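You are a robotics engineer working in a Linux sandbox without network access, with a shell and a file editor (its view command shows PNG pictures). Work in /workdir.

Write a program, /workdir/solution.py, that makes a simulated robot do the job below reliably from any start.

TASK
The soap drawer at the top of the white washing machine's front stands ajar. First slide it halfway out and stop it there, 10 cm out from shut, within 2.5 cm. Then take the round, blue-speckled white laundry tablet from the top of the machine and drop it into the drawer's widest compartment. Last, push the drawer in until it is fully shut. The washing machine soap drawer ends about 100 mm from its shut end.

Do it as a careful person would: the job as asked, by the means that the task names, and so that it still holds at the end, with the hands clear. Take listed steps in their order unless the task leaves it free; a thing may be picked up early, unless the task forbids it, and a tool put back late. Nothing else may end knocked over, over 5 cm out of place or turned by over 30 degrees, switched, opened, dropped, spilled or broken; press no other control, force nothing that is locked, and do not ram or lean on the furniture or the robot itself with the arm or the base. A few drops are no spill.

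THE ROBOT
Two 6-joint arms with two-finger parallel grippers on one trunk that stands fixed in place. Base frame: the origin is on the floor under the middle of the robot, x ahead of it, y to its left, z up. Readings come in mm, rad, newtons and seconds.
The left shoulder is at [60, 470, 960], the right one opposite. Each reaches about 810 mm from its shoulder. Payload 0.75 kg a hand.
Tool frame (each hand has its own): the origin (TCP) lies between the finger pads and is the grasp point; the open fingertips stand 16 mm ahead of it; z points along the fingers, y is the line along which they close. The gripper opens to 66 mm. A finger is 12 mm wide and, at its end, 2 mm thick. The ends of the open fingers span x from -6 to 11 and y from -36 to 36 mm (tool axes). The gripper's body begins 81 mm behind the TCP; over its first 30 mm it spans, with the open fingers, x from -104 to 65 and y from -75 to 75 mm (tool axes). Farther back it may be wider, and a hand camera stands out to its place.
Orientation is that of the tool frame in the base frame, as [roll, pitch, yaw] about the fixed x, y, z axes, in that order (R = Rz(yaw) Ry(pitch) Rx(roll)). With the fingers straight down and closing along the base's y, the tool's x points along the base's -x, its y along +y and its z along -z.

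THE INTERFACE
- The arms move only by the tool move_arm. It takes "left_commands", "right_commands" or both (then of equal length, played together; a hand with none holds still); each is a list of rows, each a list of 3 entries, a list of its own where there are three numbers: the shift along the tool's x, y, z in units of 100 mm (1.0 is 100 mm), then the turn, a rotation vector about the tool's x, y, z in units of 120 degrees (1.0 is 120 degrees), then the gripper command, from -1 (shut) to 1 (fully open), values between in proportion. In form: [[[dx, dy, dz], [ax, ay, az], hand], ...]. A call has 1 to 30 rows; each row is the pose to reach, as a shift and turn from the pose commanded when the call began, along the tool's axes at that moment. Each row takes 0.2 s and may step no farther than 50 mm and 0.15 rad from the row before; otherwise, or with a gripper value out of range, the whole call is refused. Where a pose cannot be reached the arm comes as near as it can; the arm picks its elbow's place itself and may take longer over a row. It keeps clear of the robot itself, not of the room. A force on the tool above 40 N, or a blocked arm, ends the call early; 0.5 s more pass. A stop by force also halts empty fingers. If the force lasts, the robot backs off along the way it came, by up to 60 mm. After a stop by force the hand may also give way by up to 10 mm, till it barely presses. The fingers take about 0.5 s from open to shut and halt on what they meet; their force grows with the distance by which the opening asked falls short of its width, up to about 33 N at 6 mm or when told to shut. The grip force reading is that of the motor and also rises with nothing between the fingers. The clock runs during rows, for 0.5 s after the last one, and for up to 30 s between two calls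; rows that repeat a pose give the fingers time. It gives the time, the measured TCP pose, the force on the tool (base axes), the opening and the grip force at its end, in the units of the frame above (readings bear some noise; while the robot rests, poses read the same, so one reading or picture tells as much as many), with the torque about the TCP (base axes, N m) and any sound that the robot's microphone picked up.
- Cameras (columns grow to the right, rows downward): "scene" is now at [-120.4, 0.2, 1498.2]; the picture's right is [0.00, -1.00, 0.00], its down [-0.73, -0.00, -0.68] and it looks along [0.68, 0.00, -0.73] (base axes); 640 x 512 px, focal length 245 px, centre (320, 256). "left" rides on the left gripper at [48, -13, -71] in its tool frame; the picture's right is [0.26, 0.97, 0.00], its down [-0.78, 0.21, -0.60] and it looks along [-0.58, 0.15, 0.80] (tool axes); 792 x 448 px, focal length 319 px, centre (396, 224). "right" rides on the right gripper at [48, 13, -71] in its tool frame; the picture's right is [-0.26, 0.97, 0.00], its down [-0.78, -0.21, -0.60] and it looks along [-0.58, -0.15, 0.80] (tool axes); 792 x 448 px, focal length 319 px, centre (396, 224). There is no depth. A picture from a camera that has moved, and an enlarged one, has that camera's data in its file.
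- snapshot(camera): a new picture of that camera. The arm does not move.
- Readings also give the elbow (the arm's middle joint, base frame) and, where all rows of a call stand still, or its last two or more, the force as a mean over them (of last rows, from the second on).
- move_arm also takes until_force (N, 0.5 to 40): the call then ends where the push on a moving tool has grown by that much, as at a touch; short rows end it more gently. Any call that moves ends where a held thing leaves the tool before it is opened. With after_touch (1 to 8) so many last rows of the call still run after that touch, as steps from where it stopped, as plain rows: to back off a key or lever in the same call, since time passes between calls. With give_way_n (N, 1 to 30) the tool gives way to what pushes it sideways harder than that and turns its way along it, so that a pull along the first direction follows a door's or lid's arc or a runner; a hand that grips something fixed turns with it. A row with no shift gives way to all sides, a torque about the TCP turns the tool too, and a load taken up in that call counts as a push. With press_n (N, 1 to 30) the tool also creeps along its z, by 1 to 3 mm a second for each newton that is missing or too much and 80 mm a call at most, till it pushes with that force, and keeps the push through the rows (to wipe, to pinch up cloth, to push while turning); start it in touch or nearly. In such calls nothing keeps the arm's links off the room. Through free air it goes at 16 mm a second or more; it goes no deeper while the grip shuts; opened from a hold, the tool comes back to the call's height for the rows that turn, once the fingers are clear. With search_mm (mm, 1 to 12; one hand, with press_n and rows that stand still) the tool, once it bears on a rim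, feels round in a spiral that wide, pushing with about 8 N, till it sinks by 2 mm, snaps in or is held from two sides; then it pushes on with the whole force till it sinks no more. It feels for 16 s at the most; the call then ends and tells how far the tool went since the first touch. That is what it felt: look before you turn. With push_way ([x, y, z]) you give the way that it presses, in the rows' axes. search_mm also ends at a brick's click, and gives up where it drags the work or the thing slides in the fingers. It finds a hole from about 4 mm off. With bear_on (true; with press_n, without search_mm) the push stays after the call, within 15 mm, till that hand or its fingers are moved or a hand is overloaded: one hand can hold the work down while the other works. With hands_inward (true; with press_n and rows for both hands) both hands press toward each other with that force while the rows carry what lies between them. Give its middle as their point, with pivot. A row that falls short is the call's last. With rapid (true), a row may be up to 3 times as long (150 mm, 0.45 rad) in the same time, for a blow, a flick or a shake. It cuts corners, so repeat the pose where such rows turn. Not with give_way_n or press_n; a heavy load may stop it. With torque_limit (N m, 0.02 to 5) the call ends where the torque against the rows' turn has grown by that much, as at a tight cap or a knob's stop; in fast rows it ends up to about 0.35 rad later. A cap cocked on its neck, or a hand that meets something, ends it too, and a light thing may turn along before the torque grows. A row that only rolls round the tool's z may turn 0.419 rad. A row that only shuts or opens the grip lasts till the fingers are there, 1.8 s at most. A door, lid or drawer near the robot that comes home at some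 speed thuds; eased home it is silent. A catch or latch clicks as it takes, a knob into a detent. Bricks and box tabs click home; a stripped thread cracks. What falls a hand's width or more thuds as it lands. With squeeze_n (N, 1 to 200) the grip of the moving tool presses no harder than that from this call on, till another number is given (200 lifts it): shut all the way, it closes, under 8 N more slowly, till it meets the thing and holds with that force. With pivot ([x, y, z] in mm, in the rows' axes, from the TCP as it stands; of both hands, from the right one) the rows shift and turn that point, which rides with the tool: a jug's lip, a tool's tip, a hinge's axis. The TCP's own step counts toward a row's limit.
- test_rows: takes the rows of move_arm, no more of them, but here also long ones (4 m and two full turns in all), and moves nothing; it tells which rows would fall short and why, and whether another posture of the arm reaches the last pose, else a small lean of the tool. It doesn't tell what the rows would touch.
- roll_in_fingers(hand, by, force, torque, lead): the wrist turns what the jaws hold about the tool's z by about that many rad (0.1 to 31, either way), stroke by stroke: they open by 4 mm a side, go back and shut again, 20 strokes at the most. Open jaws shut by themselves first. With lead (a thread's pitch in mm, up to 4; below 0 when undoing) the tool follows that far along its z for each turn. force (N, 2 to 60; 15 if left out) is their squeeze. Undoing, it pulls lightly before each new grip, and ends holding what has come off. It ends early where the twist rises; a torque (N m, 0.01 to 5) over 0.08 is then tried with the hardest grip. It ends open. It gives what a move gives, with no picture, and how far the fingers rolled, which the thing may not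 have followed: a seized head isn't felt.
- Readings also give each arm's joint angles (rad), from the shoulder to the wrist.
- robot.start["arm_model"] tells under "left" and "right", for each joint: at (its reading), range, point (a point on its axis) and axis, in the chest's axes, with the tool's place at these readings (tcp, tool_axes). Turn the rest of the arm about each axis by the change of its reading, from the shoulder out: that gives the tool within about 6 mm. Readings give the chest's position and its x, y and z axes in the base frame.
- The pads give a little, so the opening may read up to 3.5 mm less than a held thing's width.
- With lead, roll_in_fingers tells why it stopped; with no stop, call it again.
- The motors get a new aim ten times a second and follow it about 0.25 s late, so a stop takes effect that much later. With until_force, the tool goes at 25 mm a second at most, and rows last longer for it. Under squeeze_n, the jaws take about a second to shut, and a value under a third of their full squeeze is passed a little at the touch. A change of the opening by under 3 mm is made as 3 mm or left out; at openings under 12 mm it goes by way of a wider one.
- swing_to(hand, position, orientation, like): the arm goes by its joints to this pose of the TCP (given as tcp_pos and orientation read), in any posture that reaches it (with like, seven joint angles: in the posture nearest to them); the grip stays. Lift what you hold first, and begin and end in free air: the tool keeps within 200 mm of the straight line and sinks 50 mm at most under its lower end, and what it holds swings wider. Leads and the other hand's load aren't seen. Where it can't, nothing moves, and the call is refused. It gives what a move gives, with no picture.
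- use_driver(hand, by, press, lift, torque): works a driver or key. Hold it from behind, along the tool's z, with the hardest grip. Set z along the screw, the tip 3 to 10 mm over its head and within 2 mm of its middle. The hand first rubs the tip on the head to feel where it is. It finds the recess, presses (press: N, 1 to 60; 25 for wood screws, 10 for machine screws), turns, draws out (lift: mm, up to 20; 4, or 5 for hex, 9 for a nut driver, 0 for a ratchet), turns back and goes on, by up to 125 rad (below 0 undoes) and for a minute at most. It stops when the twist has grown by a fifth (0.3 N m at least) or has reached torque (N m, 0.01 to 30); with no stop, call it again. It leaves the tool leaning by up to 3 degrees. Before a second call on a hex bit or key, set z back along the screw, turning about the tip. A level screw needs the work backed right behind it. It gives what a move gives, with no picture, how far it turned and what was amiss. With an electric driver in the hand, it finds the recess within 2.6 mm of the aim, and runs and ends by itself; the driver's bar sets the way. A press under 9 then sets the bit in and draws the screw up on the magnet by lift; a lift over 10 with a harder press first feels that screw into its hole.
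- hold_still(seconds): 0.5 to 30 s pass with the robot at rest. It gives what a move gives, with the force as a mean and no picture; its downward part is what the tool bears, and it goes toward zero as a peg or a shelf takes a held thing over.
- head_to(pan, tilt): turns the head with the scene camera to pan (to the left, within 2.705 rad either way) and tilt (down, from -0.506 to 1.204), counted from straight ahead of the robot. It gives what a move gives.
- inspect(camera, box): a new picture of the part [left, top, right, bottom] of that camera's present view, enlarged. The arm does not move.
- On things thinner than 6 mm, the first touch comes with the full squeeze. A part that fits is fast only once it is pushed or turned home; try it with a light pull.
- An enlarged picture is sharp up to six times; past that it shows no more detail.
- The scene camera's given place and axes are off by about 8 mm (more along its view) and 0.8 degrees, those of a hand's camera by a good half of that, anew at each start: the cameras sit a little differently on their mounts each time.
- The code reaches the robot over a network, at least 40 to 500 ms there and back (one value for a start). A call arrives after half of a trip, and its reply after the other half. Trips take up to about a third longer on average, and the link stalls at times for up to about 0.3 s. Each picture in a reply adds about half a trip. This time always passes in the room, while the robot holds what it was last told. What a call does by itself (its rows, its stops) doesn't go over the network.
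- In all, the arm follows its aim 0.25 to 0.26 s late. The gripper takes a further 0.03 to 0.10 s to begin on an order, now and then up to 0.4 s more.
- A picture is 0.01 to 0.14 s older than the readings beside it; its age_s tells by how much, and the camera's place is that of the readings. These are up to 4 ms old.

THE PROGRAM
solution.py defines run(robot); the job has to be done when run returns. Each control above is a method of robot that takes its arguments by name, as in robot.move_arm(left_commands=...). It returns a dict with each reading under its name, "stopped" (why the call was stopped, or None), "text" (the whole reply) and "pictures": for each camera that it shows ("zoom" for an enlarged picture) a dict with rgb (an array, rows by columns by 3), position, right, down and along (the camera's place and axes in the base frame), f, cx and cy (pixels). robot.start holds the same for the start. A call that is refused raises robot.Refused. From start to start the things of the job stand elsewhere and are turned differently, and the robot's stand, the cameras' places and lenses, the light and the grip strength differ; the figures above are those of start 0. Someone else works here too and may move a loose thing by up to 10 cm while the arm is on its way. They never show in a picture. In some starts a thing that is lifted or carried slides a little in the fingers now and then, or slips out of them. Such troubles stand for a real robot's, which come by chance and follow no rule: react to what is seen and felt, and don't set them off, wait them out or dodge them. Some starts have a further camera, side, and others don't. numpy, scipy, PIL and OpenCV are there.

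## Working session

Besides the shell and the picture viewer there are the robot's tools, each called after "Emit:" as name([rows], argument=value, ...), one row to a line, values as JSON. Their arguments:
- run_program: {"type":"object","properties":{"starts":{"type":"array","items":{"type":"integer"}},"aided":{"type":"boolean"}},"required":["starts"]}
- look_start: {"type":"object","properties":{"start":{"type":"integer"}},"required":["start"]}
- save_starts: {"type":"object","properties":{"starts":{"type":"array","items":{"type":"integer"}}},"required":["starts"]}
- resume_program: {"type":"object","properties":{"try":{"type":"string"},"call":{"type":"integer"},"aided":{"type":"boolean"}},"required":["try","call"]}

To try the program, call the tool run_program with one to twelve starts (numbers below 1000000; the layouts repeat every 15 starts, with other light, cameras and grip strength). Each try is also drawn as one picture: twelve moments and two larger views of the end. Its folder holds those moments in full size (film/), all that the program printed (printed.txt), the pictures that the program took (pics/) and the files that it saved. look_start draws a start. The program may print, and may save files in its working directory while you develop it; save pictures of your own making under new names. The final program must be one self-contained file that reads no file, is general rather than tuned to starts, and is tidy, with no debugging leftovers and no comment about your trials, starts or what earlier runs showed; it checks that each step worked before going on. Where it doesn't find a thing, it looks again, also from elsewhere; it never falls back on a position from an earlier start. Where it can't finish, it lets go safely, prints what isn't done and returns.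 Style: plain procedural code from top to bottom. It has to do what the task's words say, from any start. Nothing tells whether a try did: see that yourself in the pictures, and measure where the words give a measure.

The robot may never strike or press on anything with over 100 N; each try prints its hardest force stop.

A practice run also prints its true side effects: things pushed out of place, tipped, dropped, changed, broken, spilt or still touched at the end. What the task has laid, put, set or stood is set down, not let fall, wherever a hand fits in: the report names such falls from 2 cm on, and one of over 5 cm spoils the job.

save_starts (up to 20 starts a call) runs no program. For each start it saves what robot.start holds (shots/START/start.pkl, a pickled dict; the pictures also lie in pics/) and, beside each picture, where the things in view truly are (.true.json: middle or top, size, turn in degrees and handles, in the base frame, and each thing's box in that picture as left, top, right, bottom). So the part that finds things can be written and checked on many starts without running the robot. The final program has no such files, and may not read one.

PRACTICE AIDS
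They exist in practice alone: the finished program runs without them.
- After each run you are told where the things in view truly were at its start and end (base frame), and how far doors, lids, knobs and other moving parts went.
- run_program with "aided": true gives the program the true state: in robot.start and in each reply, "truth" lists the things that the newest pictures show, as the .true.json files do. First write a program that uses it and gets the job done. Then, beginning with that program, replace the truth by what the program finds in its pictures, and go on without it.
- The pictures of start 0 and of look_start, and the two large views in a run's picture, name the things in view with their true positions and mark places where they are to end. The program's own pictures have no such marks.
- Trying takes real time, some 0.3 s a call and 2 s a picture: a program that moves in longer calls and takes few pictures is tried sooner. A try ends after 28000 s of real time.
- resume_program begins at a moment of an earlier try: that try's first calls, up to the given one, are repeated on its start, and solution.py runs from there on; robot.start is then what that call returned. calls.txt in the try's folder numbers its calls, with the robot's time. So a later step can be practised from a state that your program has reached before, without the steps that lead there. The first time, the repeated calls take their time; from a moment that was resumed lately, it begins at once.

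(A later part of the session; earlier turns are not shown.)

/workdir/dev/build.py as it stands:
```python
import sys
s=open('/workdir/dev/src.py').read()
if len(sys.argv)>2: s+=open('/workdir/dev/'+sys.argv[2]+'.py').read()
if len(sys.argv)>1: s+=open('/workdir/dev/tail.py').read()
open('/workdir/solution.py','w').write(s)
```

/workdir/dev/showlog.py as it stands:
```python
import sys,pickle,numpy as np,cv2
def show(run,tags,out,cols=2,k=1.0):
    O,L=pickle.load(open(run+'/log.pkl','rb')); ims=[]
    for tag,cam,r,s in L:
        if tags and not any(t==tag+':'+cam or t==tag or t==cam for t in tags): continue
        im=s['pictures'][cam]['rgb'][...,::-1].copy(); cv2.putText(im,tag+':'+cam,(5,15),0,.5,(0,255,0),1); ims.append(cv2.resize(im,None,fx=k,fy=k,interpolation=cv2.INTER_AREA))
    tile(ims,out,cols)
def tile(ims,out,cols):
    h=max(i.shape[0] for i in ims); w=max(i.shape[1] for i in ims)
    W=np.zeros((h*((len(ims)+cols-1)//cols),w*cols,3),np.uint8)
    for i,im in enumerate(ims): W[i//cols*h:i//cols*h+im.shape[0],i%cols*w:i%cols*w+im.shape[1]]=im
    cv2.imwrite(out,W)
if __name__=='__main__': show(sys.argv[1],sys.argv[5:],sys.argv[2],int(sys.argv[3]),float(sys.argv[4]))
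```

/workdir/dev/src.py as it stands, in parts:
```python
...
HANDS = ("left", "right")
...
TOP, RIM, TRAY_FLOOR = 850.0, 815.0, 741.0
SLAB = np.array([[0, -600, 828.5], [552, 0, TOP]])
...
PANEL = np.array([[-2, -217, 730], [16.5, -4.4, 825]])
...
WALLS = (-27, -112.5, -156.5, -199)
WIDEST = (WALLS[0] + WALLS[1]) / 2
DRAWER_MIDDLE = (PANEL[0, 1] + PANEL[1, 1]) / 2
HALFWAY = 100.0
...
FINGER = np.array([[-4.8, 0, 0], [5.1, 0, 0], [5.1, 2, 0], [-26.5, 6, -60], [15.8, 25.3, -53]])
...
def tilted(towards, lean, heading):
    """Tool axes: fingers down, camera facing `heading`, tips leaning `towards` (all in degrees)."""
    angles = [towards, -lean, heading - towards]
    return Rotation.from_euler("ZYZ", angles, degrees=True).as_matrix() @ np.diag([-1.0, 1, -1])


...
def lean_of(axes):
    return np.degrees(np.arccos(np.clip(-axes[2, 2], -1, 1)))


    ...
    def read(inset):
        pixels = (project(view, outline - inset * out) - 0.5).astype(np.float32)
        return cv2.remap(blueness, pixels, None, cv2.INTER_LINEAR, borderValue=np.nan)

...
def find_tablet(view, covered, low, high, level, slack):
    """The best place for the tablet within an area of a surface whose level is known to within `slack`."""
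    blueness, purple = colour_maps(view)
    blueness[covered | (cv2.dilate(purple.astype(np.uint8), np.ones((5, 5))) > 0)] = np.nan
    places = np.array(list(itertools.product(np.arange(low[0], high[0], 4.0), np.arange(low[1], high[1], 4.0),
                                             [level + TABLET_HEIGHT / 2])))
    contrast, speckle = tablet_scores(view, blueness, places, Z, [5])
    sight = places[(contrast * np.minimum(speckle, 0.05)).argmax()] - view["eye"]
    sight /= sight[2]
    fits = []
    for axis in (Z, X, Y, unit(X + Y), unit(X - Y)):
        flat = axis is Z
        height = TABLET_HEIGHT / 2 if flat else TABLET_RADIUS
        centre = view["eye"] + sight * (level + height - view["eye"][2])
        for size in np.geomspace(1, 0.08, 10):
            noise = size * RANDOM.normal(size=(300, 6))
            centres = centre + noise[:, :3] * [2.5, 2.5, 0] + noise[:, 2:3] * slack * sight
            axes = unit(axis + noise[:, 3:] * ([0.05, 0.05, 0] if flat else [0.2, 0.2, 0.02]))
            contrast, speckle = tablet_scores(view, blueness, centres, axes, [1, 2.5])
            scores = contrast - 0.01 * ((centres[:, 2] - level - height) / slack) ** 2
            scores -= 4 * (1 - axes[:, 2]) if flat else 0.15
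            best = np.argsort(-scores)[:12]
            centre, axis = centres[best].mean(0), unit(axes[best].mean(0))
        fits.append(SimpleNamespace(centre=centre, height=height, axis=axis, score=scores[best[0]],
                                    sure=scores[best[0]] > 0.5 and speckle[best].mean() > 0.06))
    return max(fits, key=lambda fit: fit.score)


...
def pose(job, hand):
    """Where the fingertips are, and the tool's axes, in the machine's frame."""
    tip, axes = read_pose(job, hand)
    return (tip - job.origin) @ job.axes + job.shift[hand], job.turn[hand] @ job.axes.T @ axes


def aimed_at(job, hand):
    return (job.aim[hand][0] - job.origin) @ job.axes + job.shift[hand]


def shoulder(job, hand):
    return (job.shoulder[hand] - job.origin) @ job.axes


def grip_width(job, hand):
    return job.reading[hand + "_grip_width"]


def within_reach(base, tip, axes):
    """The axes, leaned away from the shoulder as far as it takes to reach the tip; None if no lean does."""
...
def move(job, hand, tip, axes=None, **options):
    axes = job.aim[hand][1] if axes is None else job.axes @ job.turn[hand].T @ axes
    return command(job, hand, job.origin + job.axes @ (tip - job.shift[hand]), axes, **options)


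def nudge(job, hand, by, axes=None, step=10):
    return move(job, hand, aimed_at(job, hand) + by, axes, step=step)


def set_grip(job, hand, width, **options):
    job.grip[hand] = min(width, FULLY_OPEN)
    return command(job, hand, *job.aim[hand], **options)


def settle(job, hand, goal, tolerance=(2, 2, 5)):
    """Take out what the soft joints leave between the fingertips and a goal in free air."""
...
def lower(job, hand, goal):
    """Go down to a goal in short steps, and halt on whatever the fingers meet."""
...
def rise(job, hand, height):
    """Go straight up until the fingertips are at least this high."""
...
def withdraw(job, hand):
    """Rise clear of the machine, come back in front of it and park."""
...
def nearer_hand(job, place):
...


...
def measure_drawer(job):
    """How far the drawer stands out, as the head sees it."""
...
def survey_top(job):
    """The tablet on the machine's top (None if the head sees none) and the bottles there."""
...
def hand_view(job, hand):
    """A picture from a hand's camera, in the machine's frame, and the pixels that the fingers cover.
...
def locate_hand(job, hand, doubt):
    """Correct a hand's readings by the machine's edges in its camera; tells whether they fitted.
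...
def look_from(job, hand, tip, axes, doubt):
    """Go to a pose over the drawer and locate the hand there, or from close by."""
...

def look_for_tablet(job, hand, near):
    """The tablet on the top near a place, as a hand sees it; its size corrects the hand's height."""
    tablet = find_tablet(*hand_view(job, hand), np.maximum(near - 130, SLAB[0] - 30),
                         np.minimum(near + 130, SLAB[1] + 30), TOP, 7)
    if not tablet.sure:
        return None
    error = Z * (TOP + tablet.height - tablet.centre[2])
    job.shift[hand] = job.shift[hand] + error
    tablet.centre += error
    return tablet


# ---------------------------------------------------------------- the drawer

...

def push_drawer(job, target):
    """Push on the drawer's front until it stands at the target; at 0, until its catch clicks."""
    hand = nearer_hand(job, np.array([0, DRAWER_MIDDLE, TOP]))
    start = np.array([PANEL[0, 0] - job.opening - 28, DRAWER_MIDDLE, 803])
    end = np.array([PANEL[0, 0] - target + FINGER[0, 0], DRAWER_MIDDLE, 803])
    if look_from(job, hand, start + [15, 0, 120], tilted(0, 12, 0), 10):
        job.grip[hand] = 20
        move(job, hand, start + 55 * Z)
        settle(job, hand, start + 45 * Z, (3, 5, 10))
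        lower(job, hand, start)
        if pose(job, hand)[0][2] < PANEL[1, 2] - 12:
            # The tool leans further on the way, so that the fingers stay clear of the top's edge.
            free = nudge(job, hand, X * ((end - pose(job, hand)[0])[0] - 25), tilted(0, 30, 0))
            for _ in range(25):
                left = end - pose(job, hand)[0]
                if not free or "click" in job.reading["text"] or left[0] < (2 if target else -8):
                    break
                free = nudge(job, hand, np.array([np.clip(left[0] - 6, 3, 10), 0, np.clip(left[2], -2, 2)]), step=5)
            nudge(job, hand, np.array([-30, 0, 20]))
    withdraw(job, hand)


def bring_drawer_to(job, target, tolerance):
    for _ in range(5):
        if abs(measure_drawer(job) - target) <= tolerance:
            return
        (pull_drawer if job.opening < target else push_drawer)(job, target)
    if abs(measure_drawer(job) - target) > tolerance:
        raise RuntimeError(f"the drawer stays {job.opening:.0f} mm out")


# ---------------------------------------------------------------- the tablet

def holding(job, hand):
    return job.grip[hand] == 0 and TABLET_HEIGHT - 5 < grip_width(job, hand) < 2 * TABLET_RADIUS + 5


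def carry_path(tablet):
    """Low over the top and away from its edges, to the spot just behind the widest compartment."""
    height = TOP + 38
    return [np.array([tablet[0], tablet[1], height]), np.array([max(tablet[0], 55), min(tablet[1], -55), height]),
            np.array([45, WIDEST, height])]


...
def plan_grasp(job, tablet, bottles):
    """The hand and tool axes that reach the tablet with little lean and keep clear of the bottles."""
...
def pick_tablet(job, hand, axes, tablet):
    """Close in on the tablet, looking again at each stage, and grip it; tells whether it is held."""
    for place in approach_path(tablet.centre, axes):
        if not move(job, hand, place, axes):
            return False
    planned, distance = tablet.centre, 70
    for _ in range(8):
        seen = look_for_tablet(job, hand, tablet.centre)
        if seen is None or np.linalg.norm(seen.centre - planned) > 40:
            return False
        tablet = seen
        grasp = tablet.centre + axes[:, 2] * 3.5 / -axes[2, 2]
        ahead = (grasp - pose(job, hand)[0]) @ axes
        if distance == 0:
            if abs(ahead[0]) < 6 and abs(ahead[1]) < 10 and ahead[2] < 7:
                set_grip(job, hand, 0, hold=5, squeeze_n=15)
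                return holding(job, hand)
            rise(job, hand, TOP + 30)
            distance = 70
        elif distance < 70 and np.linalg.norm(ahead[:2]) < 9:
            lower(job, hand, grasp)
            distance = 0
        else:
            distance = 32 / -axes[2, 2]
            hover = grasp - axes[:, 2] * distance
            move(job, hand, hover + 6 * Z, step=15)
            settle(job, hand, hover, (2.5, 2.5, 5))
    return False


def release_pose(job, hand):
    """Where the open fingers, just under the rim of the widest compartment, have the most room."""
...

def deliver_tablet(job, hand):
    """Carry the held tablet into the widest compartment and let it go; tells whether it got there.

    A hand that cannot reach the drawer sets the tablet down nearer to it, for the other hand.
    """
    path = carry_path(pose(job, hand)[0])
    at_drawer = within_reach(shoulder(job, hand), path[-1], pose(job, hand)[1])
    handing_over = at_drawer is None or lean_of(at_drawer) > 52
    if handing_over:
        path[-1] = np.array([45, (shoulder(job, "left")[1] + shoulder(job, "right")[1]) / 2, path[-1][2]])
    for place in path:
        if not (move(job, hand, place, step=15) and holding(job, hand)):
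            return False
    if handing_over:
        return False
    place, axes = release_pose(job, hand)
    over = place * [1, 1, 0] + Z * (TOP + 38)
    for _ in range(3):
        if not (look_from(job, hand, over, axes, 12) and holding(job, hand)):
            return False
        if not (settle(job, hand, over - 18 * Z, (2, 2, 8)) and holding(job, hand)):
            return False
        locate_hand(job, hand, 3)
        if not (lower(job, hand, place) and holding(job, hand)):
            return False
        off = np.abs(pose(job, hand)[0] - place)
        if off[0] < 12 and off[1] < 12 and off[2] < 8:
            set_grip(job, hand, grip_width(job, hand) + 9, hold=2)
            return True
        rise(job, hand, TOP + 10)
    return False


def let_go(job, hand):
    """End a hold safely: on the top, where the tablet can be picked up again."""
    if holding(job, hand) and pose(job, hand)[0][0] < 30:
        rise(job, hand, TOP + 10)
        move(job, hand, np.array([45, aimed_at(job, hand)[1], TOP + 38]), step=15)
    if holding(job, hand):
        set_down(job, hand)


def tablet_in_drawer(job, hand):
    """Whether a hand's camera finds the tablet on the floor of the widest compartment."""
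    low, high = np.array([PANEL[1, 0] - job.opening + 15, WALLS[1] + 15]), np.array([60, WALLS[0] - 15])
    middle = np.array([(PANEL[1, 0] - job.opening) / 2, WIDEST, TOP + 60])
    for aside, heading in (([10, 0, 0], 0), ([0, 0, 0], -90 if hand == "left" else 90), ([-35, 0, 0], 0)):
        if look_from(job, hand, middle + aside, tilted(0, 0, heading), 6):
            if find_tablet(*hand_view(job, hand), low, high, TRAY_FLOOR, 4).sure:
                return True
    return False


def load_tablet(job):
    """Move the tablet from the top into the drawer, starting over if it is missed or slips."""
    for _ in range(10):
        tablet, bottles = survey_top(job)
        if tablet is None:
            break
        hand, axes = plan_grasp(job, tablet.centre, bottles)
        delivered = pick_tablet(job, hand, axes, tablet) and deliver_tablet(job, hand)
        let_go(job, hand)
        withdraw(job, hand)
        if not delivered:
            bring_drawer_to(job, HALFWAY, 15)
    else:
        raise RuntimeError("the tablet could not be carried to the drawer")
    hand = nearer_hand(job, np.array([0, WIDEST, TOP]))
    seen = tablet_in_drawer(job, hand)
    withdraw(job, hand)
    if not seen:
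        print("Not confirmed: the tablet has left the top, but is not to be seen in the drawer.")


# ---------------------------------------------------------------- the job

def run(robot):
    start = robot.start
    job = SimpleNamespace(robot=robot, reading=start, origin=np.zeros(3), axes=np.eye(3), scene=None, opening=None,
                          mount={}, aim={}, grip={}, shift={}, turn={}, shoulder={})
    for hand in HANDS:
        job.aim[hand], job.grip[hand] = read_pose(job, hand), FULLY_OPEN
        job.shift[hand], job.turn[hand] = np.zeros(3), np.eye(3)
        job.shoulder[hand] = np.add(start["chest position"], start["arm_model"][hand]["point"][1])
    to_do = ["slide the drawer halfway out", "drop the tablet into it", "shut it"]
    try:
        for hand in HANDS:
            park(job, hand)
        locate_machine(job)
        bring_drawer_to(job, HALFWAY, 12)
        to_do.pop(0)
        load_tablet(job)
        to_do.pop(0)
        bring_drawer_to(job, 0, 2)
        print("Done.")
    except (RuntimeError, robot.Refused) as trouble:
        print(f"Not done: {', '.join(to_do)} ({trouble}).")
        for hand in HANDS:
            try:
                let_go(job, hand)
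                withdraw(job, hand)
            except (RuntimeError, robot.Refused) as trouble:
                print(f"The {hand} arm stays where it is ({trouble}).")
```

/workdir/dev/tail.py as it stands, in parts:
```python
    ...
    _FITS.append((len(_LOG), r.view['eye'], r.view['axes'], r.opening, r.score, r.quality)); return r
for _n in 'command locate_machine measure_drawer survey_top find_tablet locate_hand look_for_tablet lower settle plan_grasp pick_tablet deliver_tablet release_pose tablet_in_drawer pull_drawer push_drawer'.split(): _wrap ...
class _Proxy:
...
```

```bash
cd /workdir && python - <<'E'
s=open('dev/src.py').read()
def rep(a,b):
    global s
    assert s.count(a)==1,(s.count(a),a)
    s=s.replace(a,b)
def between(a,b,new):
    global s
    i=s.index(a); j=s.index(b,i); s=s[:i]+new+s[j:]

rep('''    blueness[covered | (cv2.dilate(purple.astype(np.uint8), np.ones((5, 5))) > 0)] = np.nan
''','''    too_colourful = purple | (blueness > np.median(blueness) + 1.15)
    blueness[covered | (cv2.dilate(too_colourful.astype(np.uint8), np.ones((5, 5))) > 0)] = np.nan
''')
between('def look_for_tablet(','# ---------------------------------------------------------------- the drawer','''def search_top(job):
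    """The tablet on the top, as a hand's camera finds it from the front; None if neither does."""
    for hand, y in zip(HANDS, (-130, -400)):
        located = look_from(job, hand, np.array([-30, y, TOP + 120]), tilted(0, 10, 0), 12)
        tablet = find_tablet(*hand_view(job, hand), *SLAB, TOP, 4 if located else 12)
        withdraw(job, hand)
        if tablet.sure:
            return tablet
    return None


def look_for_tablet(job, hand, near):
    """The tablet as a hand sees it, if it is still near a place; its size corrects the hand's height."""
    tablet = find_tablet(*hand_view(job, hand), near - 130, near + 130, TOP, 7)
    if not tablet.sure or np.linalg.norm((tablet.centre - near)[:2]) > 45:
        return None
    error = Z * (TOP + tablet.height - tablet.centre[2])
    job.shift[hand] = job.shift[hand] + error
    tablet.centre += error
    return tablet


def tablet_in_drawer(job):
    """Whether a hand's camera finds the tablet on the floor of the widest compartment."""
    hand = nearer_hand(job, np.array([0, WIDEST, TOP]))
    low, high = np.array([PANEL[1, 0] - job.opening + 15, WALLS[1] + 15]), np.array([60, WALLS[0] - 15])
    middle = np.array([(PANEL[1, 0] - job.opening) / 2, WIDEST, TOP + 60])
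    seen = any(look_from(job, hand, middle + ahead * X, tilted(0, 0, heading), 8)
               and find_tablet(*hand_view(job, hand), low, high, TRAY_FLOOR, 4).sure
               for ahead, heading in ((0, -90 if hand == "left" else 90), (-35, 0), (0, 0)))
    withdraw(job, hand)
    return seen


''')
between('def push_drawer(','# ---------------------------------------------------------------- the tablet\n','''def push_drawer(job, target):
    """Push on the drawer's front until it stands at the target, or at 0 until it clicks; tells whether it did click."""
    hand = nearer_hand(job, np.array([0, DRAWER_MIDDLE, TOP]))
    start = np.array([PANEL[0, 0] - job.opening - 28, DRAWER_MIDDLE, 803])
    end = np.array([PANEL[0, 0] - target + FINGER[0, 0], DRAWER_MIDDLE, 803])
    clicked = False
    if look_from(job, hand, start + [15, 0, 120], tilted(0, 12, 0), 10):
        job.grip[hand] = 20
        move(job, hand, start + 55 * Z)
        settle(job, hand, start + 45 * Z, (3, 5, 10))
        lower(job, hand, start)
        if pose(job, hand)[0][2] < PANEL[1, 2] - 12:
            # The tool leans further on the way, so that the fingers stay clear of the top's edge.
            free = nudge(job, hand, X * ((end - pose(job, hand)[0])[0] - 25), tilted(0, 32, 0))
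            for _ in range(25):
                tip = pose(job, hand)[0]
                left, pressed = end - tip, (aimed_at(job, hand) - tip)[0]
                if not free or clicked or pressed > 40 or left[0] < (2 if target else -10):
                    break
                # Yielding to the sideways force leaves more of the robot's force limit for the catch.
                aside = np.clip(0.1 * (job.reading[hand + "_ft_force"] @ job.axes)[1], -2, 2)
                upward = np.clip(left[2], -2, 2) if pressed < 7 else 0
                free = nudge(job, hand, np.array([np.clip(left[0] - 6, 3, 10), aside, upward]), step=5)
                clicked = "click" in job.reading["text"]
            move(job, hand, pose(job, hand)[0] + [-25, 0, 20], step=10)
    withdraw(job, hand)
    return clicked


def open_halfway(job, tolerance):
    for _ in range(5):
        if abs(measure_drawer(job) - HALFWAY) <= tolerance:
            return
        (pull_drawer if job.opening < HALFWAY else push_drawer)(job, HALFWAY)
    if abs(measure_drawer(job) - HALFWAY) > tolerance:
        raise RuntimeError(f"the drawer stays {job.opening:.0f} mm out")


def shut_drawer(job):
    measure_drawer(job)
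    for _ in range(5):
        clicked = push_drawer(job, 0)
        if measure_drawer(job) < (5 if clicked else 2):
            return
    raise RuntimeError(f"the drawer stays {job.opening:.0f} mm out")


''')
rep('''    height = TOP + 38
    return [np.array([tablet[0]''','''    height = tablet[2] + 33
    return [np.array([tablet[0]''')
rep('''    planned, distance = tablet.centre, 70
    for _ in range(8):
        seen = look_for_tablet(job, hand, tablet.centre)
        if seen is None or np.linalg.norm(seen.centre - planned) > 40:
            return False
        tablet = seen
''','''    planned, distance = tablet.centre, 70
    for _ in range(8):
        tablet = look_for_tablet(job, hand, planned)
        if tablet is None:
            return False
''')
between('def deliver_tablet(','def let_go(','''def deliver_tablet(job, hand):
    """Carry the held tablet into the widest compartment and let it go there.

    A hand that cannot reach the drawer only brings the tablet nearer to it, for the other hand.
    """
    path = carry_path(pose(job, hand)[0])
    at_drawer = within_reach(shoulder(job, hand), path[-1], pose(job, hand)[1])
    handing_over = at_drawer is None or lean_of(at_drawer) > 52
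    if handing_over:
        path[-1][1] = (shoulder(job, "left")[1] + shoulder(job, "right")[1]) / 2
    if not all(move(job, hand, place, step=15) and holding(job, hand) for place in path) or handing_over:
        return
    place, axes = release_pose(job, hand)
    over = np.array([*place[:2], path[-1][2]])
    for _ in range(3):
        if not (look_from(job, hand, over, axes, 12) and holding(job, hand)):
            return
        if not (settle(job, hand, over - 18 * Z, (2, 2, 8)) and holding(job, hand)):
            return
        locate_hand(job, hand, 3)
        if not (lower(job, hand, place) and holding(job, hand)):
            return
        if (np.abs(pose(job, hand)[0] - place) < [12, 12, 8]).all():
            set_grip(job, hand, grip_width(job, hand) + 9, hold=2)
            return
        rise(job, hand, TOP + 10)


''')
between('def tablet_in_drawer(job, hand):','# ---------------------------------------------------------------- the job','''def load_tablet(job):
    """Move the tablet from the top into the drawer, starting over if it is missed or slips.

    Tells whether it was then seen in the drawer; it may also have rolled out of sight in there.
    """
    released = False
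    for _ in range(10):
        tablet, bottles = survey_top(job)
        if tablet is None:
            if tablet_in_drawer(job):
                return True
            tablet = search_top(job)
        if tablet is None:
            if released:
                return False
            raise RuntimeError("the tablet is nowhere to be seen")
        hand, axes = plan_grasp(job, tablet.centre, bottles)
        released = False
        if pick_tablet(job, hand, axes, tablet):
            deliver_tablet(job, hand)
            released = pose(job, hand)[0][0] < -10 and not holding(job, hand)
        let_go(job, hand)
        withdraw(job, hand)
        open_halfway(job, 20)
        if released and tablet_in_drawer(job):
            return True
    raise RuntimeError("the tablet could not be carried to the drawer")


''')
rep('''        bring_drawer_to(job, HALFWAY, 12)
        to_do.pop(0)
        load_tablet(job)
        to_do.pop(0)
        bring_drawer_to(job, 0, 2)
        print("Done.")
''','''        open_halfway(job, 12)
        to_do.pop(0)
        seen = load_tablet(job)
        to_do.pop(0)
        shut_drawer(job)
        print("Done." if seen else "Not confirmed: the tablet left the hand over the drawer, but was not seen in it.")
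''')
open('dev/src.py','w').write(s)
t=open('dev/tail.py').read().replace("tablet_in_drawer pull_drawer","tablet_in_drawer search_top pull_drawer")
open('dev/tail.py','w').write(t)
E
python dev/build.py debug && python -m pyflakes dev/src.py; awk 'length>120' dev/src.py
```

```text
    points = np.vstack([hand_points(grip_width(job, hand) + 9) @ axes.T, (TABLET_RADIUS + 4) * np.vstack([X, -X, Y, -Y])])
    room = [distance_to_boxes(np.vstack([points, points + 25 * Z]) + place, boxes) - 0.1 * np.linalg.norm(place - middle)
python3.13: No module named pyflakes
```

Emit:
run_program(starts=[1,3,4,5,6,8])

```text
start 1: the program ran to its end; ended at 148 s after 91 calls; force stops 0; side effects: none; picture: runs/011_start1/film.png
truly, at the start (base frame, mm): washing machine soap drawer middle [477.0, 36.0, 770.0], slid to 40.0 (shut 0.0, open 200.0); laundry tablet middle [540.0, -248.0, 859.0], turned 79.0 degrees; washing machine soap drawer inside top [500.0, 80.0, 741.0], turned -90.0 degrees; washing machine program dial middle [426.0, -145.0, 776.0], turned to 0.0 degrees (shut 0.0, open 315.0); washing machine power button middle [434.0, -300.0, 760.0], slid to -0.0 (shut 0.0, open 2.0)
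truly, at the end (base frame, mm): washing machine soap drawer middle [517.0, 36.0, 770.0], slid to 0.0 (shut 0.0, open 200.0); laundry tablet middle [489.0, 98.0, 750.0], turned 20.0 degrees; washing machine start button middle [434.0, -405.0, 760.0], slid to -0.0 (shut 0.0, open 2.0); tumble dryer water tank middle [488.0, -602.0, 768.0], slid to 0.0 (shut 0.0, open 200.0); tumble dryer program dial middle [406.0, -785.0, 776.0], turned to 0.0 degrees (shut 0.0, open 315.0)
truly, parts that move: washing machine soap drawer slides from 0 (shut) to 200 (open) mm: 40 at the start, 0 to 99.9 on the way, 0 at the end; washing machine program dial turns from 0 (shut) to 315 (open) degrees: 0 at the start, 0 to 0 on the way, 0 at the end; washing machine power button slides from 0 (shut) to 2 (open) mm: -0 at the start, -0 to -0 on the way, -0 at the end; tumble dryer water tank slides from 0 (shut) to 200 (open) mm: 0 at the start, 0 to 0 on the way, 0 at the end; tumble dryer program dial turns from 0 (shut) to 315 (open) degrees: 0 at the start, 0 to 0 on the way, 0 at the end; washing machine start button slides from 0 (shut) to 2 (open) mm: -0 at the start, -0 to -0 on the way, -0 at the end; washing machine door turns from 0 (shut) to 130 (open) degrees: 0 at the start, 0 to 0 on the way, 0 at the end
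Done.

start 3: the program ran to its end; ended at 134 s after 93 calls; force stops 0; side effects: none; picture: runs/011_start3/film.png
truly, at the start (base frame, mm): washing machine soap drawer middle [477.0, 36.0, 770.0], slid to 40.0 (shut 0.0, open 200.0); laundry tablet middle [538.0, -105.0, 859.0], turned -160.0 degrees; washing machine soap drawer inside top [500.0, 80.0, 741.0], turned -90.0 degrees; washing machine program dial middle [426.0, -145.0, 776.0], turned to 0.0 degrees (shut 0.0, open 315.0); laundry detergent middle [690.0, -290.0, 991.0], turned -90.0 degrees; washing machine start button middle [434.0, -405.0, 760.0], slid to -0.0 (shut 0.0, open 2.0); lid middle [690.0, -290.0, 1116.0], turned -90.0 degrees
truly, at the end (base frame, mm): washing machine soap drawer middle [517.0, 36.0, 770.0], slid to -0.0 (shut 0.0, open 200.0); laundry tablet middle [509.0, 74.0, 750.0], turned 175.0 degrees; tumble dryer water tank middle [488.0, -602.0, 768.0], slid to 0.0 (shut 0.0, open 200.0); tumble dryer program dial middle [406.0, -785.0, 776.0], turned to 0.0 degrees (shut 0.0, open 315.0)
truly, parts that move: washing machine soap drawer slides from 0 (shut) to 200 (open) mm: 40 at the start, -0 to 102.6 on the way, -0 at the end; washing machine program dial turns from 0 (shut) to 315 (open) degrees: 0 at the start, 0 to 0 on the way, 0 at the end; washing machine start button slides from 0 (shut) to 2 (open) mm: -0 at the start, -0 to -0 on the way, -0 at the end; tumble dryer water tank slides from 0 (shut) to 200 (open) mm: 0 at the start, 0 to 0 on the way, 0 at the end; tumble dryer program dial turns from 0 (shut) to 315 (open) degrees: 0 at the start, 0 to 0 on the way, 0 at the end; washing machine power button slides from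 0 (shut) to 2 (open) mm: -0 at the start, -0 to -0 on the way, -0 at the end; washing machine door turns from 0 (shut) to 130 (open) degrees: 0 at the start, 0 to 0 on the way, 0 at the end
Done.

start 4: the program ran to its end; ended at 137 s after 91 calls; force stops 0; side effects: none; picture: runs/011_start4/film.png
truly, at the start (base frame, mm): washing machine soap drawer middle [477.0, 36.0, 770.0], slid to 40.0 (shut 0.0, open 200.0); laundry tablet middle [560.0, -288.0, 859.0], turned -94.0 degrees; washing machine soap drawer inside top [500.0, 80.0, 741.0], turned -90.0 degrees; washing machine program dial middle [426.0, -145.0, 776.0], turned to 0.0 degrees (shut 0.0, open 315.0); washing machine power button middle [434.0, -300.0, 760.0], slid to -0.0 (shut 0.0, open 2.0); lid middle [690.0, -290.0, 1116.0], turned -90.0 degrees; laundry detergent middle [690.0, -290.0, 991.0], turned -90.0 degrees; washing machine start button middle [434.0, -405.0, 760.0], slid to -0.0 (shut 0.0, open 2.0)
truly, at the end (base frame, mm): washing machine soap drawer middle [517.0, 36.0, 770.0], slid to 0.0 (shut 0.0, open 200.0); laundry tablet middle [485.0, 77.0, 750.0], turned -49.0 degrees; tumble dryer water tank middle [488.0, -602.0, 768.0], slid to 0.0 (shut 0.0, open 200.0); washing machine power button middle [434.0, -300.0, 760.0], slid to -0.0 (shut 0.0, open 2.0); tumble dryer program dial middle [406.0, -785.0, 776.0], turned to 0.0 degrees (shut 0.0, open 315.0)
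truly, parts that move: washing machine soap drawer slides from 0 (shut) to 200 (open) mm: 40 at the start, 0 to 99.9 on the way, 0 at the end; washing machine program dial turns from 0 (shut) to 315 (open) degrees: 0 at the start, 0 to 0 on the way, 0 at the end; washing machine power button slides from 0 (shut) to 2 (open) mm: -0 at the start, -0 to -0 on the way, -0 at the end; washing machine start button slides from 0 (shut) to 2 (open) mm: -0 at the start, -0 to -0 on the way, -0 at the end; tumble dryer water tank slides from 0 (shut) to 200 (open) mm: 0 at the start, 0 to 0 on the way, 0 at the end; tumble dryer program dial turns from 0 (shut) to 315 (open) degrees: 0 at the start, 0 to 0 on the way, 0 at the end; washing machine door turns from 0 (shut) to 130 (open) degrees: 0 at the start, 0 to 0 on the way, 0 at the end
Done.

start 5: the program ran to its end; ended at 304 s after 249 calls; force stops 2, the hardest at 45 N; side effects: none; picture: runs/011_start5/film.png
truly, at the start (base frame, mm): washing machine soap drawer middle [527.0, -14.0, 770.0], slid to 40.0 (shut 0.0, open 200.0); laundry tablet middle [593.0, -195.0, 859.0], turned -117.0 degrees; washing machine soap drawer inside top [550.0, 30.0, 741.0], turned -90.0 degrees; washing machine program dial middle [476.0, -195.0, 776.0], turned to 0.0 degrees (shut 0.0, open 315.0)
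truly, at the end (base frame, mm): washing machine soap drawer middle [467.0, -14.0, 770.0], slid to 99.9 (shut 0.0, open 200.0); laundry tablet middle [578.0, -243.0, 859.0], turned -58.0 degrees; washing machine soap drawer inside top [490.0, 30.0, 741.0], turned -90.0 degrees; washing machine start button middle [484.0, -455.0, 760.0], slid to -0.0 (shut 0.0, open 2.0); washing machine power button middle [484.0, -350.0, 760.0], slid to -0.0 (shut 0.0, open 2.0); tumble dryer water tank middle [538.0, -652.0, 768.0], slid to 0.0 (shut 0.0, open 200.0)
truly, parts that move: washing machine soap drawer slides from 0 (shut) to 200 (open) mm: 40 at the start, 40 to 99.9 on the way, 99.9 at the end; washing machine program dial turns from 0 (shut) to 315 (open) degrees: 0 at the start, 0 to 0 on the way, 0 at the end; tumble dryer water tank slides from 0 (shut) to 200 (open) mm: 0 at the start, 0 to 0 on the way, 0 at the end; washing machine start button slides from 0 (shut) to 2 (open) mm: -0 at the start, -0 to -0 on the way, -0 at the end; washing machine power button slides from 0 (shut) to 2 (open) mm: -0 at the start, -0 to -0 on the way, -0 at the end; washing machine door turns from 0 (shut) to 130 (open) degrees: 0 at the start, 0 to 0 on the way, 0 at the end
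Not done: drop the tablet into it, shut it (the tablet could not be carried to the drawer).

start 6: the program ran to its end; ended at 219 s after 167 calls; force stops 0; side effects: none; picture: runs/011_start6/film.png
truly, at the start (base frame, mm): washing machine soap drawer middle [527.0, 36.0, 770.0], slid to 40.0 (shut 0.0, open 200.0); laundry tablet middle [578.0, -195.0, 859.0], turned -115.0 degrees; washing machine soap drawer inside top [550.0, 80.0, 741.0], turned -90.0 degrees; washing machine program dial middle [476.0, -145.0, 776.0], turned to 0.0 degrees (shut 0.0, open 315.0); washing machine power button middle [484.0, -300.0, 760.0], slid to -0.0 (shut 0.0, open 2.0); laundry detergent middle [740.0, -290.0, 991.0], turned -90.0 degrees; lid middle [740.0, -290.0, 1116.0], turned -90.0 degrees
truly, at the end (base frame, mm): washing machine soap drawer middle [567.0, 36.0, 770.0], slid to -0.0 (shut 0.0, open 200.0); laundry tablet middle [552.0, 71.0, 750.0], turned -162.0 degrees; washing machine start button middle [484.0, -405.0, 760.0], slid to -0.0 (shut 0.0, open 2.0); tumble dryer water tank middle [538.0, -602.0, 768.0], slid to 0.0 (shut 0.0, open 200.0)
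truly, parts that move: washing machine soap drawer slides from 0 (shut) to 200 (open) mm: 40 at the start, -0 to 105.1 on the way, -0 at the end; washing machine program dial turns from 0 (shut) to 315 (open) degrees: 0 at the start, 0 to 0 on the way, 0 at the end; washing machine power button slides from 0 (shut) to 2 (open) mm: -0 at the start, -0 to -0 on the way, -0 at the end; tumble dryer water tank slides from 0 (shut) to 200 (open) mm: 0 at the start, 0 to 0 on the way, 0 at the end; tumble dryer program dial turns from 0 (shut) to 315 (open) degrees: 0 at the start, 0 to 0 on the way, 0 at the end; washing machine start button slides from 0 (shut) to 2 (open) mm: -0 at the start, -0 to -0 on the way, -0 at the end; washing machine door turns from 0 (shut) to 130 (open) degrees: 0 at the start, 0 to 0 on the way, 0 at the end
Done.

start 8: the program ran to its end; ended at 146 s after 89 calls; force stops 0; side effects: none; picture: runs/011_start8/film.png
truly, at the start (base frame, mm): washing machine soap drawer middle [427.0, -114.0, 770.0], slid to 40.0 (shut 0.0, open 200.0); laundry tablet middle [661.0, -180.0, 859.0], turned 149.0 degrees; washing machine soap drawer inside top [450.0, -70.0, 741.0], turned -90.0 degrees; washing machine program dial middle [376.0, -295.0, 776.0], turned to 0.0 degrees (shut 0.0, open 315.0); lid middle [640.0, -440.0, 1116.0], turned -90.0 degrees; laundry detergent middle [640.0, -440.0, 991.0], turned -90.0 degrees; washing machine power button middle [384.0, -450.0, 760.0], slid to -0.0 (shut 0.0, open 2.0); washing machine start button middle [384.0, -555.0, 760.0], slid to -0.0 (shut 0.0, open 2.0)
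truly, at the end (base frame, mm): washing machine soap drawer middle [467.0, -114.0, 770.0], slid to 0.0 (shut 0.0, open 200.0); laundry tablet middle [434.0, -71.0, 750.0], turned 126.0 degrees; washing machine start button middle [384.0, -555.0, 760.0], slid to -0.0 (shut 0.0, open 2.0); washing machine power button middle [384.0, -450.0, 760.0], slid to -0.0 (shut 0.0, open 2.0); washing machine program dial middle [376.0, -295.0, 776.0], turned to 0.0 degrees (shut 0.0, open 315.0); lid middle [640.0, -440.0, 1116.0], turned -90.0 degrees; laundry detergent middle [640.0, -440.0, 991.0], turned -90.0 degrees; tumble dryer water tank middle [438.0, -752.0, 768.0], slid to 0.0 (shut 0.0, open 200.0)
truly, parts that move: washing machine soap drawer slides from 0 (shut) to 200 (open) mm: 40 at the start, 0 to 98.9 on the way, 0 at the end; washing machine program dial turns from 0 (shut) to 315 (open) degrees: 0 at the start, 0 to 0 on the way, 0 at the end; washing machine power button slides from 0 (shut) to 2 (open) mm: -0 at the start, -0 to -0 on the way, -0 at the end; washing machine start button slides from 0 (shut) to 2 (open) mm: -0 at the start, -0 to -0 on the way, -0 at the end; tumble dryer water tank slides from 0 (shut) to 200 (open) mm: 0 at the start, 0 to 0 on the way, 0 at the end; washing machine door turns from 0 (shut) to 130 (open) degrees: 0 at the start, 0 to 0 on the way, 0 at the end; washer water tap turns from 0 (shut) to 90 (open) degrees: 0 at the start, 0 to 0 on the way, 0 at the end; washing machine drum turns from 0 (shut) to 120 (open) degrees: -0 at the start, -0 to -0 on the way, -0 at the end
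Done.
```

```bash
cd /workdir && cat > dev/tr.sh <<'E'
#!/bin/bash
# tr.sh run from to : compact trace
sed -n "${2:-1},${3:-9999}p" /workdir/runs/$1/trace.txt | sed -e 's/command (\(.\)[a-z]* \[[^]]*\] /\1 /' -e 's/) -> True//' -e 's/\.[0-9]\([],]\)/\1/g' -e 's/, /,/g' -e 's/height=//' -e 's/^    / /' | cut -c1-210
E
chmod +x dev/tr.sh; dev/tr.sh 011_start5 | grep -n "" | sed -n '28,115p'
```

```text
28:[27] pull_drawer (100.00) -> None
29:[28] measure_drawer () -> 101.04
30:find_tablet  -> {centre=[104,-295,858] 9.00 score=0.74 sure=True}
31:find_tablet  -> {centre=[104,-294,858] 9.00 score=0.78 sure=True}
32:[30] survey_top () -> ({centre=[104,-294,858] 9.00 score=0.78 sure=True} (..))
33:[30] plan_grasp ([104,-294,858] (..)) -> (right lean10)
34: [31] r lean10 tip=[-51,-380,994] off=[-3,-3,1] w=65.9 F=[-13,-6,-4]  
35: [32] r lean10 tip=[90,-301,942] off=[-2,-0,-0] w=65.9 F=[-25,-14,-8]  
36:find_tablet  -> {centre=[108,-310,859] 9.00 score=0.78 sure=True}
37:[33] look_for_tablet (right [104,-294,858]) -> {centre=[108,-310,859] 9.00 score=0.78 sure=True} tip=[90,-301,941] off=[-2,-0,-0] w=65.9 shift=[0,0,-0] turn=[0,0,0] q=0.35 mq=0.87
38: [34] r lean12 tip=[102,-308,900] off=[-1,3,6] w=65.9 F=[6,3,5]  
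39: [35] r lean12 tip=[104,-312,889] off=[-0,4,6] w=65.9 F=[4,3,7]  
40:[35] settle (right [103,-312,887] (2.50 2.50 5) tip=[104,-312,889] off=[-0,4,6] w=65.9
41:find_tablet  -> {centre=[107,-307,857] 9.00 score=0.72 sure=True}
42:[36] look_for_tablet (right [104,-294,858]) -> {centre=[107,-307,859] 9.00 score=0.72 sure=True} tip=[104,-312,891] off=[-0,4,6] w=65.9 shift=[0,0,0] turn=[0,0,0] q=0.35 mq=0.87
43: [37] r lean12 tip=[106,-311,882] off=[0,2,7] w=65.9 F=[5,3,5]  
44: [38] r lean12 tip=[108,-310,872] off=[1,2,7] w=65.9 F=[3,3,7]  
45: [39] r lean12 tip=[108,-310,860] off=[2,0,5] w=65.9 F=[0,-0,6]  
46: [40] r lean12 tip=[108,-307,856] off=[2,0,7] w=65.9 F=[6,2,5]  
47:[40] lower (right [108,-306,855] tip=[108,-307,856] off=[2,0,7] w=65.9
48:find_tablet  -> {centre=[114,-299,846] 9.00 score=0.65 sure=True}
49:[41] look_for_tablet (right [104,-294,858]) -> {centre=[114,-299,859] 9.00 score=0.65 sure=True} tip=[108,-307,869] off=[2,0,7] w=65.9 shift=[0,0,13] turn=[0,0,0] q=0.35 mq=0.87
50: [42] r lean12 tip=[103,-309,889] off=[-3,-2,-22] w=65.9 F=[-5,-2,-7]  
51:find_tablet  -> {centre=[114,-300,855] 9.00 score=0.71 sure=True}
52:[43] look_for_tablet (right [104,-294,858]) -> {centre=[114,-300,859] 9.00 score=0.71 sure=True} tip=[103,-309,893] off=[-3,-2,-22] w=65.9 shift=[0,0,16] turn=[0,0,0] q=0.35 mq=0.87
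53: [44] r lean12 tip=[108,-304,897] off=[-2,-1,3] w=65.9 F=[-17,-10,1]  
54: [45] r lean12 tip=[110,-303,887] off=[-2,-1,4] w=65.9 F=[-24,-13,-0]  
55:[45] settle (right [110,-303,887] (2.50 2.50 5) tip=[110,-303,887] off=[-2,-1,4] w=65.9
56:find_tablet  -> {centre=[112,-304,863] 18.00 score=0.71 sure=True}
57:[46] look_for_tablet (right [104,-294,858]) -> {centre=[112,-304,868] 18.00 score=0.71 sure=True} tip=[110,-303,892] off=[-2,-1,4] w=65.9 shift=[0,0,20] turn=[0,0,0] q=0.35 mq=0.87
58: [47] r lean12 tip=[114,-301,884] off=[0,1,7] w=65.9 F=[0,-0,5]  
59: [48] r lean12 tip=[114,-301,875] off=[1,3,7] w=65.9 F=[5,2,7]  
60: [49] r lean12 tip=[113,-301,872] off=[1,5,14] w=65.5 F=[17,10,16]  
61:[49] lower (right [112,-304,864] tip=[113,-301,872] off=[1,5,14] w=65.5
62:find_tablet  -> {centre=[125,-304,863] 18.00 score=0.70 sure=True}
63:[50] look_for_tablet (right [104,-294,858]) -> {centre=[125,-304,868] 18.00 score=0.70 sure=True} tip=[113,-301,876] off=[1,5,14] w=65.5 shift=[0,0,25] turn=[0,0,0] q=0.35 mq=0.87
64: [51] r lean12 tip=[109,-305,899] off=[-3,1,-12] w=65.9 F=[-15,-7,-7]  
65:find_tablet  -> {centre=[113,-304,870] 18.00 score=0.70 sure=True}
66:[52] look_for_tablet (right [104,-294,858]) -> {centre=[113,-304,868] 18.00 score=0.70 sure=True} tip=[109,-305,897] off=[-3,1,-12] w=65.9 shift=[0,0,23] turn=[0,0,0] q=0.35 mq=0.87
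67: [53] r lean12 tip=[107,-306,889] off=[-1,0,-13] w=65.9 F=[24,12,1]  
68: [54] r lean12 tip=[106,-307,890] off=[-3,0,-19] w=65.9 F=[-9,-4,-7]  
69: [55] r lean12 tip=[108,-307,899] off=[-3,0,-16] w=65.9 F=[-12,-5,-6]  
70:[55] settle (right [108,-307,896] (2.50 2.50 5) tip=[108,-307,899] off=[-3,0,-16] w=65.9
71:find_tablet  -> {centre=[114,-300,864] 9.00 score=0.68 sure=True}
72:[56] look_for_tablet (right [104,-294,858]) -> {centre=[114,-300,859] 9.00 score=0.68 sure=True} tip=[108,-307,894] off=[-3,0,-16] w=65.9 shift=[0,0,17] turn=[0,0,0] q=0.35 mq=0.87
73: [57] r lean12 tip=[111,-306,896] off=[-2,0,-4] w=65.9 F=[-16,-8,-1]  
74: [58] r lean12 tip=[115,-303,894] off=[0,0,4] w=65.9 F=[-6,-4,4]  
75: [59] r lean12 tip=[116,-303,887] off=[1,0,6] w=65.9 F=[6,2,5]  
76: [60] r lean12 tip=[116,-303,877] off=[2,-0,7] w=65.9 F=[4,1,6]  
77: [61] r lean12 tip=[115,-300,869] off=[2,0,9] w=65.9 F=[3,1,8]  
78: [62] r lean12 tip=[116,-300,869] off=[3,0,18] w=65.9 F=[12,6,20]  
79:[62] lower (right [115,-300,855] tip=[116,-300,869] off=[3,0,18] w=65.9
80:[62] pick_tablet (right lean10) -> False tip=[116,-300,869] off=[3,0,18] w=65.9
81: [63] r lean12 tip=[110,-303,905] off=[-2,-1,-26] w=65.9 F=[-2,-1,-9]  
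82: [64] r lean14 tip=[15,-351,939] off=[3,1,-12] w=65.9 F=[18,9,1]  
83: [65] r lean0 tip=[-233,-625,1071] off=[-0,1,-6] w=65.9 F=[4,0,-5]  
84:[66] measure_drawer () -> 101.04
85:find_tablet  -> {centre=[104,-294,858] 9.00 score=0.74 sure=True}
86:find_tablet  -> {centre=[104,-294,858] 9.00 score=0.78 sure=True}
87:[68] survey_top () -> ({centre=[104,-294,858] 9.00 score=0.78 sure=True} (..))
88:[68] plan_grasp ([104,-294,858] (..)) -> (right lean10)
89: [69] r lean10 tip=[-50,-381,996] off=[-3,-4,3] w=65.9 F=[-13,-7,-3]  
90: [70] r lean10 tip=[91,-303,945] off=[-2,-2,2] w=65.9 F=[-26,-14,-7]  
91:find_tablet  -> {centre=[108,-310,876] 18.00 score=0.72 sure=True}
92:[71] look_for_tablet (right [104,-294,858]) -> {centre=[108,-310,868] 18.00 score=0.72 sure=True} tip=[91,-303,936] off=[-2,-2,2] w=65.9 shift=[0,0,9] turn=[0,0,0] q=0.35 mq=0.87
93: [72] r lean10 tip=[102,-309,910] off=[-1,3,7] w=65.9 F=[5,3,6]  
94: [73] r lean10 tip=[104,-312,900] off=[-0,4,7] w=65.9 F=[5,3,6]  
95:[73] settle (right [103,-313,896] (2.50 2.50 5) tip=[104,-312,900] off=[-0,4,7] w=65.9
96:find_tablet  -> {centre=[114,-308,860] 18.00 score=0.70 sure=True}
97:[74] look_for_tablet (right [104,-294,858]) -> {centre=[114,-308,868] 18.00 score=0.70 sure=True} tip=[104,-312,907] off=[-0,4,7] w=65.9 shift=[0,0,16] turn=[0,0,0] q=0.35 mq=0.87
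98: [75] r lean10 tip=[107,-312,897] off=[-0,3,7] w=65.9 F=[5,3,5]  
99: [76] r lean10 tip=[108,-311,883] off=[-2,2,3] w=65.9 F=[-14,-6,2]  
100: [77] r lean10 tip=[110,-310,872] off=[-3,1,1] w=65.9 F=[-25,-12,-0]  
101: [78] r lean10 tip=[115,-308,868] off=[-3,1,5] w=65.9 F=[-30,-15,2]  
102: [79] r lean10 tip=[116,-308,868] off=[-2,1,9] w=65.9 F=[-25,-11,5]  
103: [80] r lean10 tip=[117,-307,868] off=[0,1,12] w=65.9 F=[4,1,14]  
104:[80] lower (right [115,-307,864] tip=[117,-307,868] off=[0,1,12] w=65.9
105:find_tablet  -> {centre=[112,-298,861] 18.00 score=0.72 sure=True}
106:[81] look_for_tablet (right [104,-294,858]) -> {centre=[112,-298,868] 18.00 score=0.72 sure=True} tip=[117,-307,874] off=[0,1,12] w=65.9 shift=[0,0,22] turn=[0,0,0] q=0.35 mq=0.87
107: [82] r lean10 tip=[113,-309,886] off=[-4,-0,-25] w=65.9 F=[-1,-1,-9]  
108:find_tablet  -> {centre=[125,-302,851] 18.00 score=0.75 sure=True}
109:[83] look_for_tablet (right [104,-294,858]) -> {centre=[125,-302,868] 18.00 score=0.75 sure=True} tip=[113,-309,902] off=[-4,-0,-25] w=65.9 shift=[0,0,39] turn=[0,0,0] q=0.35 mq=0.87
110: [84] r lean12 tip=[121,-304,905] off=[-0,0,2] w=65.9 F=[2,-0,3]  
111: [85] r lean12 tip=[122,-303,901] off=[0,2,7] w=65.9 F=[5,3,6]  
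112:[85] settle (right [121,-305,896] (2.50 2.50 5) tip=[122,-303,901] off=[0,2,7] w=65.9
113:find_tablet  -> {centre=[135,-304,867] 18.00 score=0.47 sure=False}
114:[86] look_for_tablet (right [104,-294,858]) -> None tip=[122,-303,901] off=[0,2,7] w=65.9 shift=[0,0,39] turn=[0,0,0] q=0.35 mq=0.87
115:[86] pick_tablet (right lean10) -> False tip=[122,-303,901] off=[0,2,7] w=65.9
```

```bash
cd /workdir && ls runs/011_start5/pics/*right.png | tr '\n' ' ' | sed 's#runs/011_start5/pics/##g'; python -c "
import sys,glob; sys.path.insert(0,'dev')
from showlog import tile; import cv2
fs=sorted(glob.glob('runs/011_start5/pics/*right.png'))[4:10]
tile([cv2.imread(f)[0:330,180:640] for f in fs],'/tmp/a.png',3)"
```

```text
000_right.png 041_right.png 044_right.png 050_right.png 052_right.png 056_right.png 061_right.png 063_right.png 067_right.png 086_right.png 089_right.png 097_right.png 100_right.png 103_right.png 113_right.png 116_right.png 124_right.png 134_right.png 141_right.png 151_right.png 159_right.png 165_right.png 174_right.png 183_right.png 193_right.png 202_right.png 212_right.png 221_right.png 227_right.png 234_right.png 236_right.png 237_right.png 241_right.png 243_right.png 253_right.png 257_right.png 265_right.png 270_right.png 279_right.png 
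```

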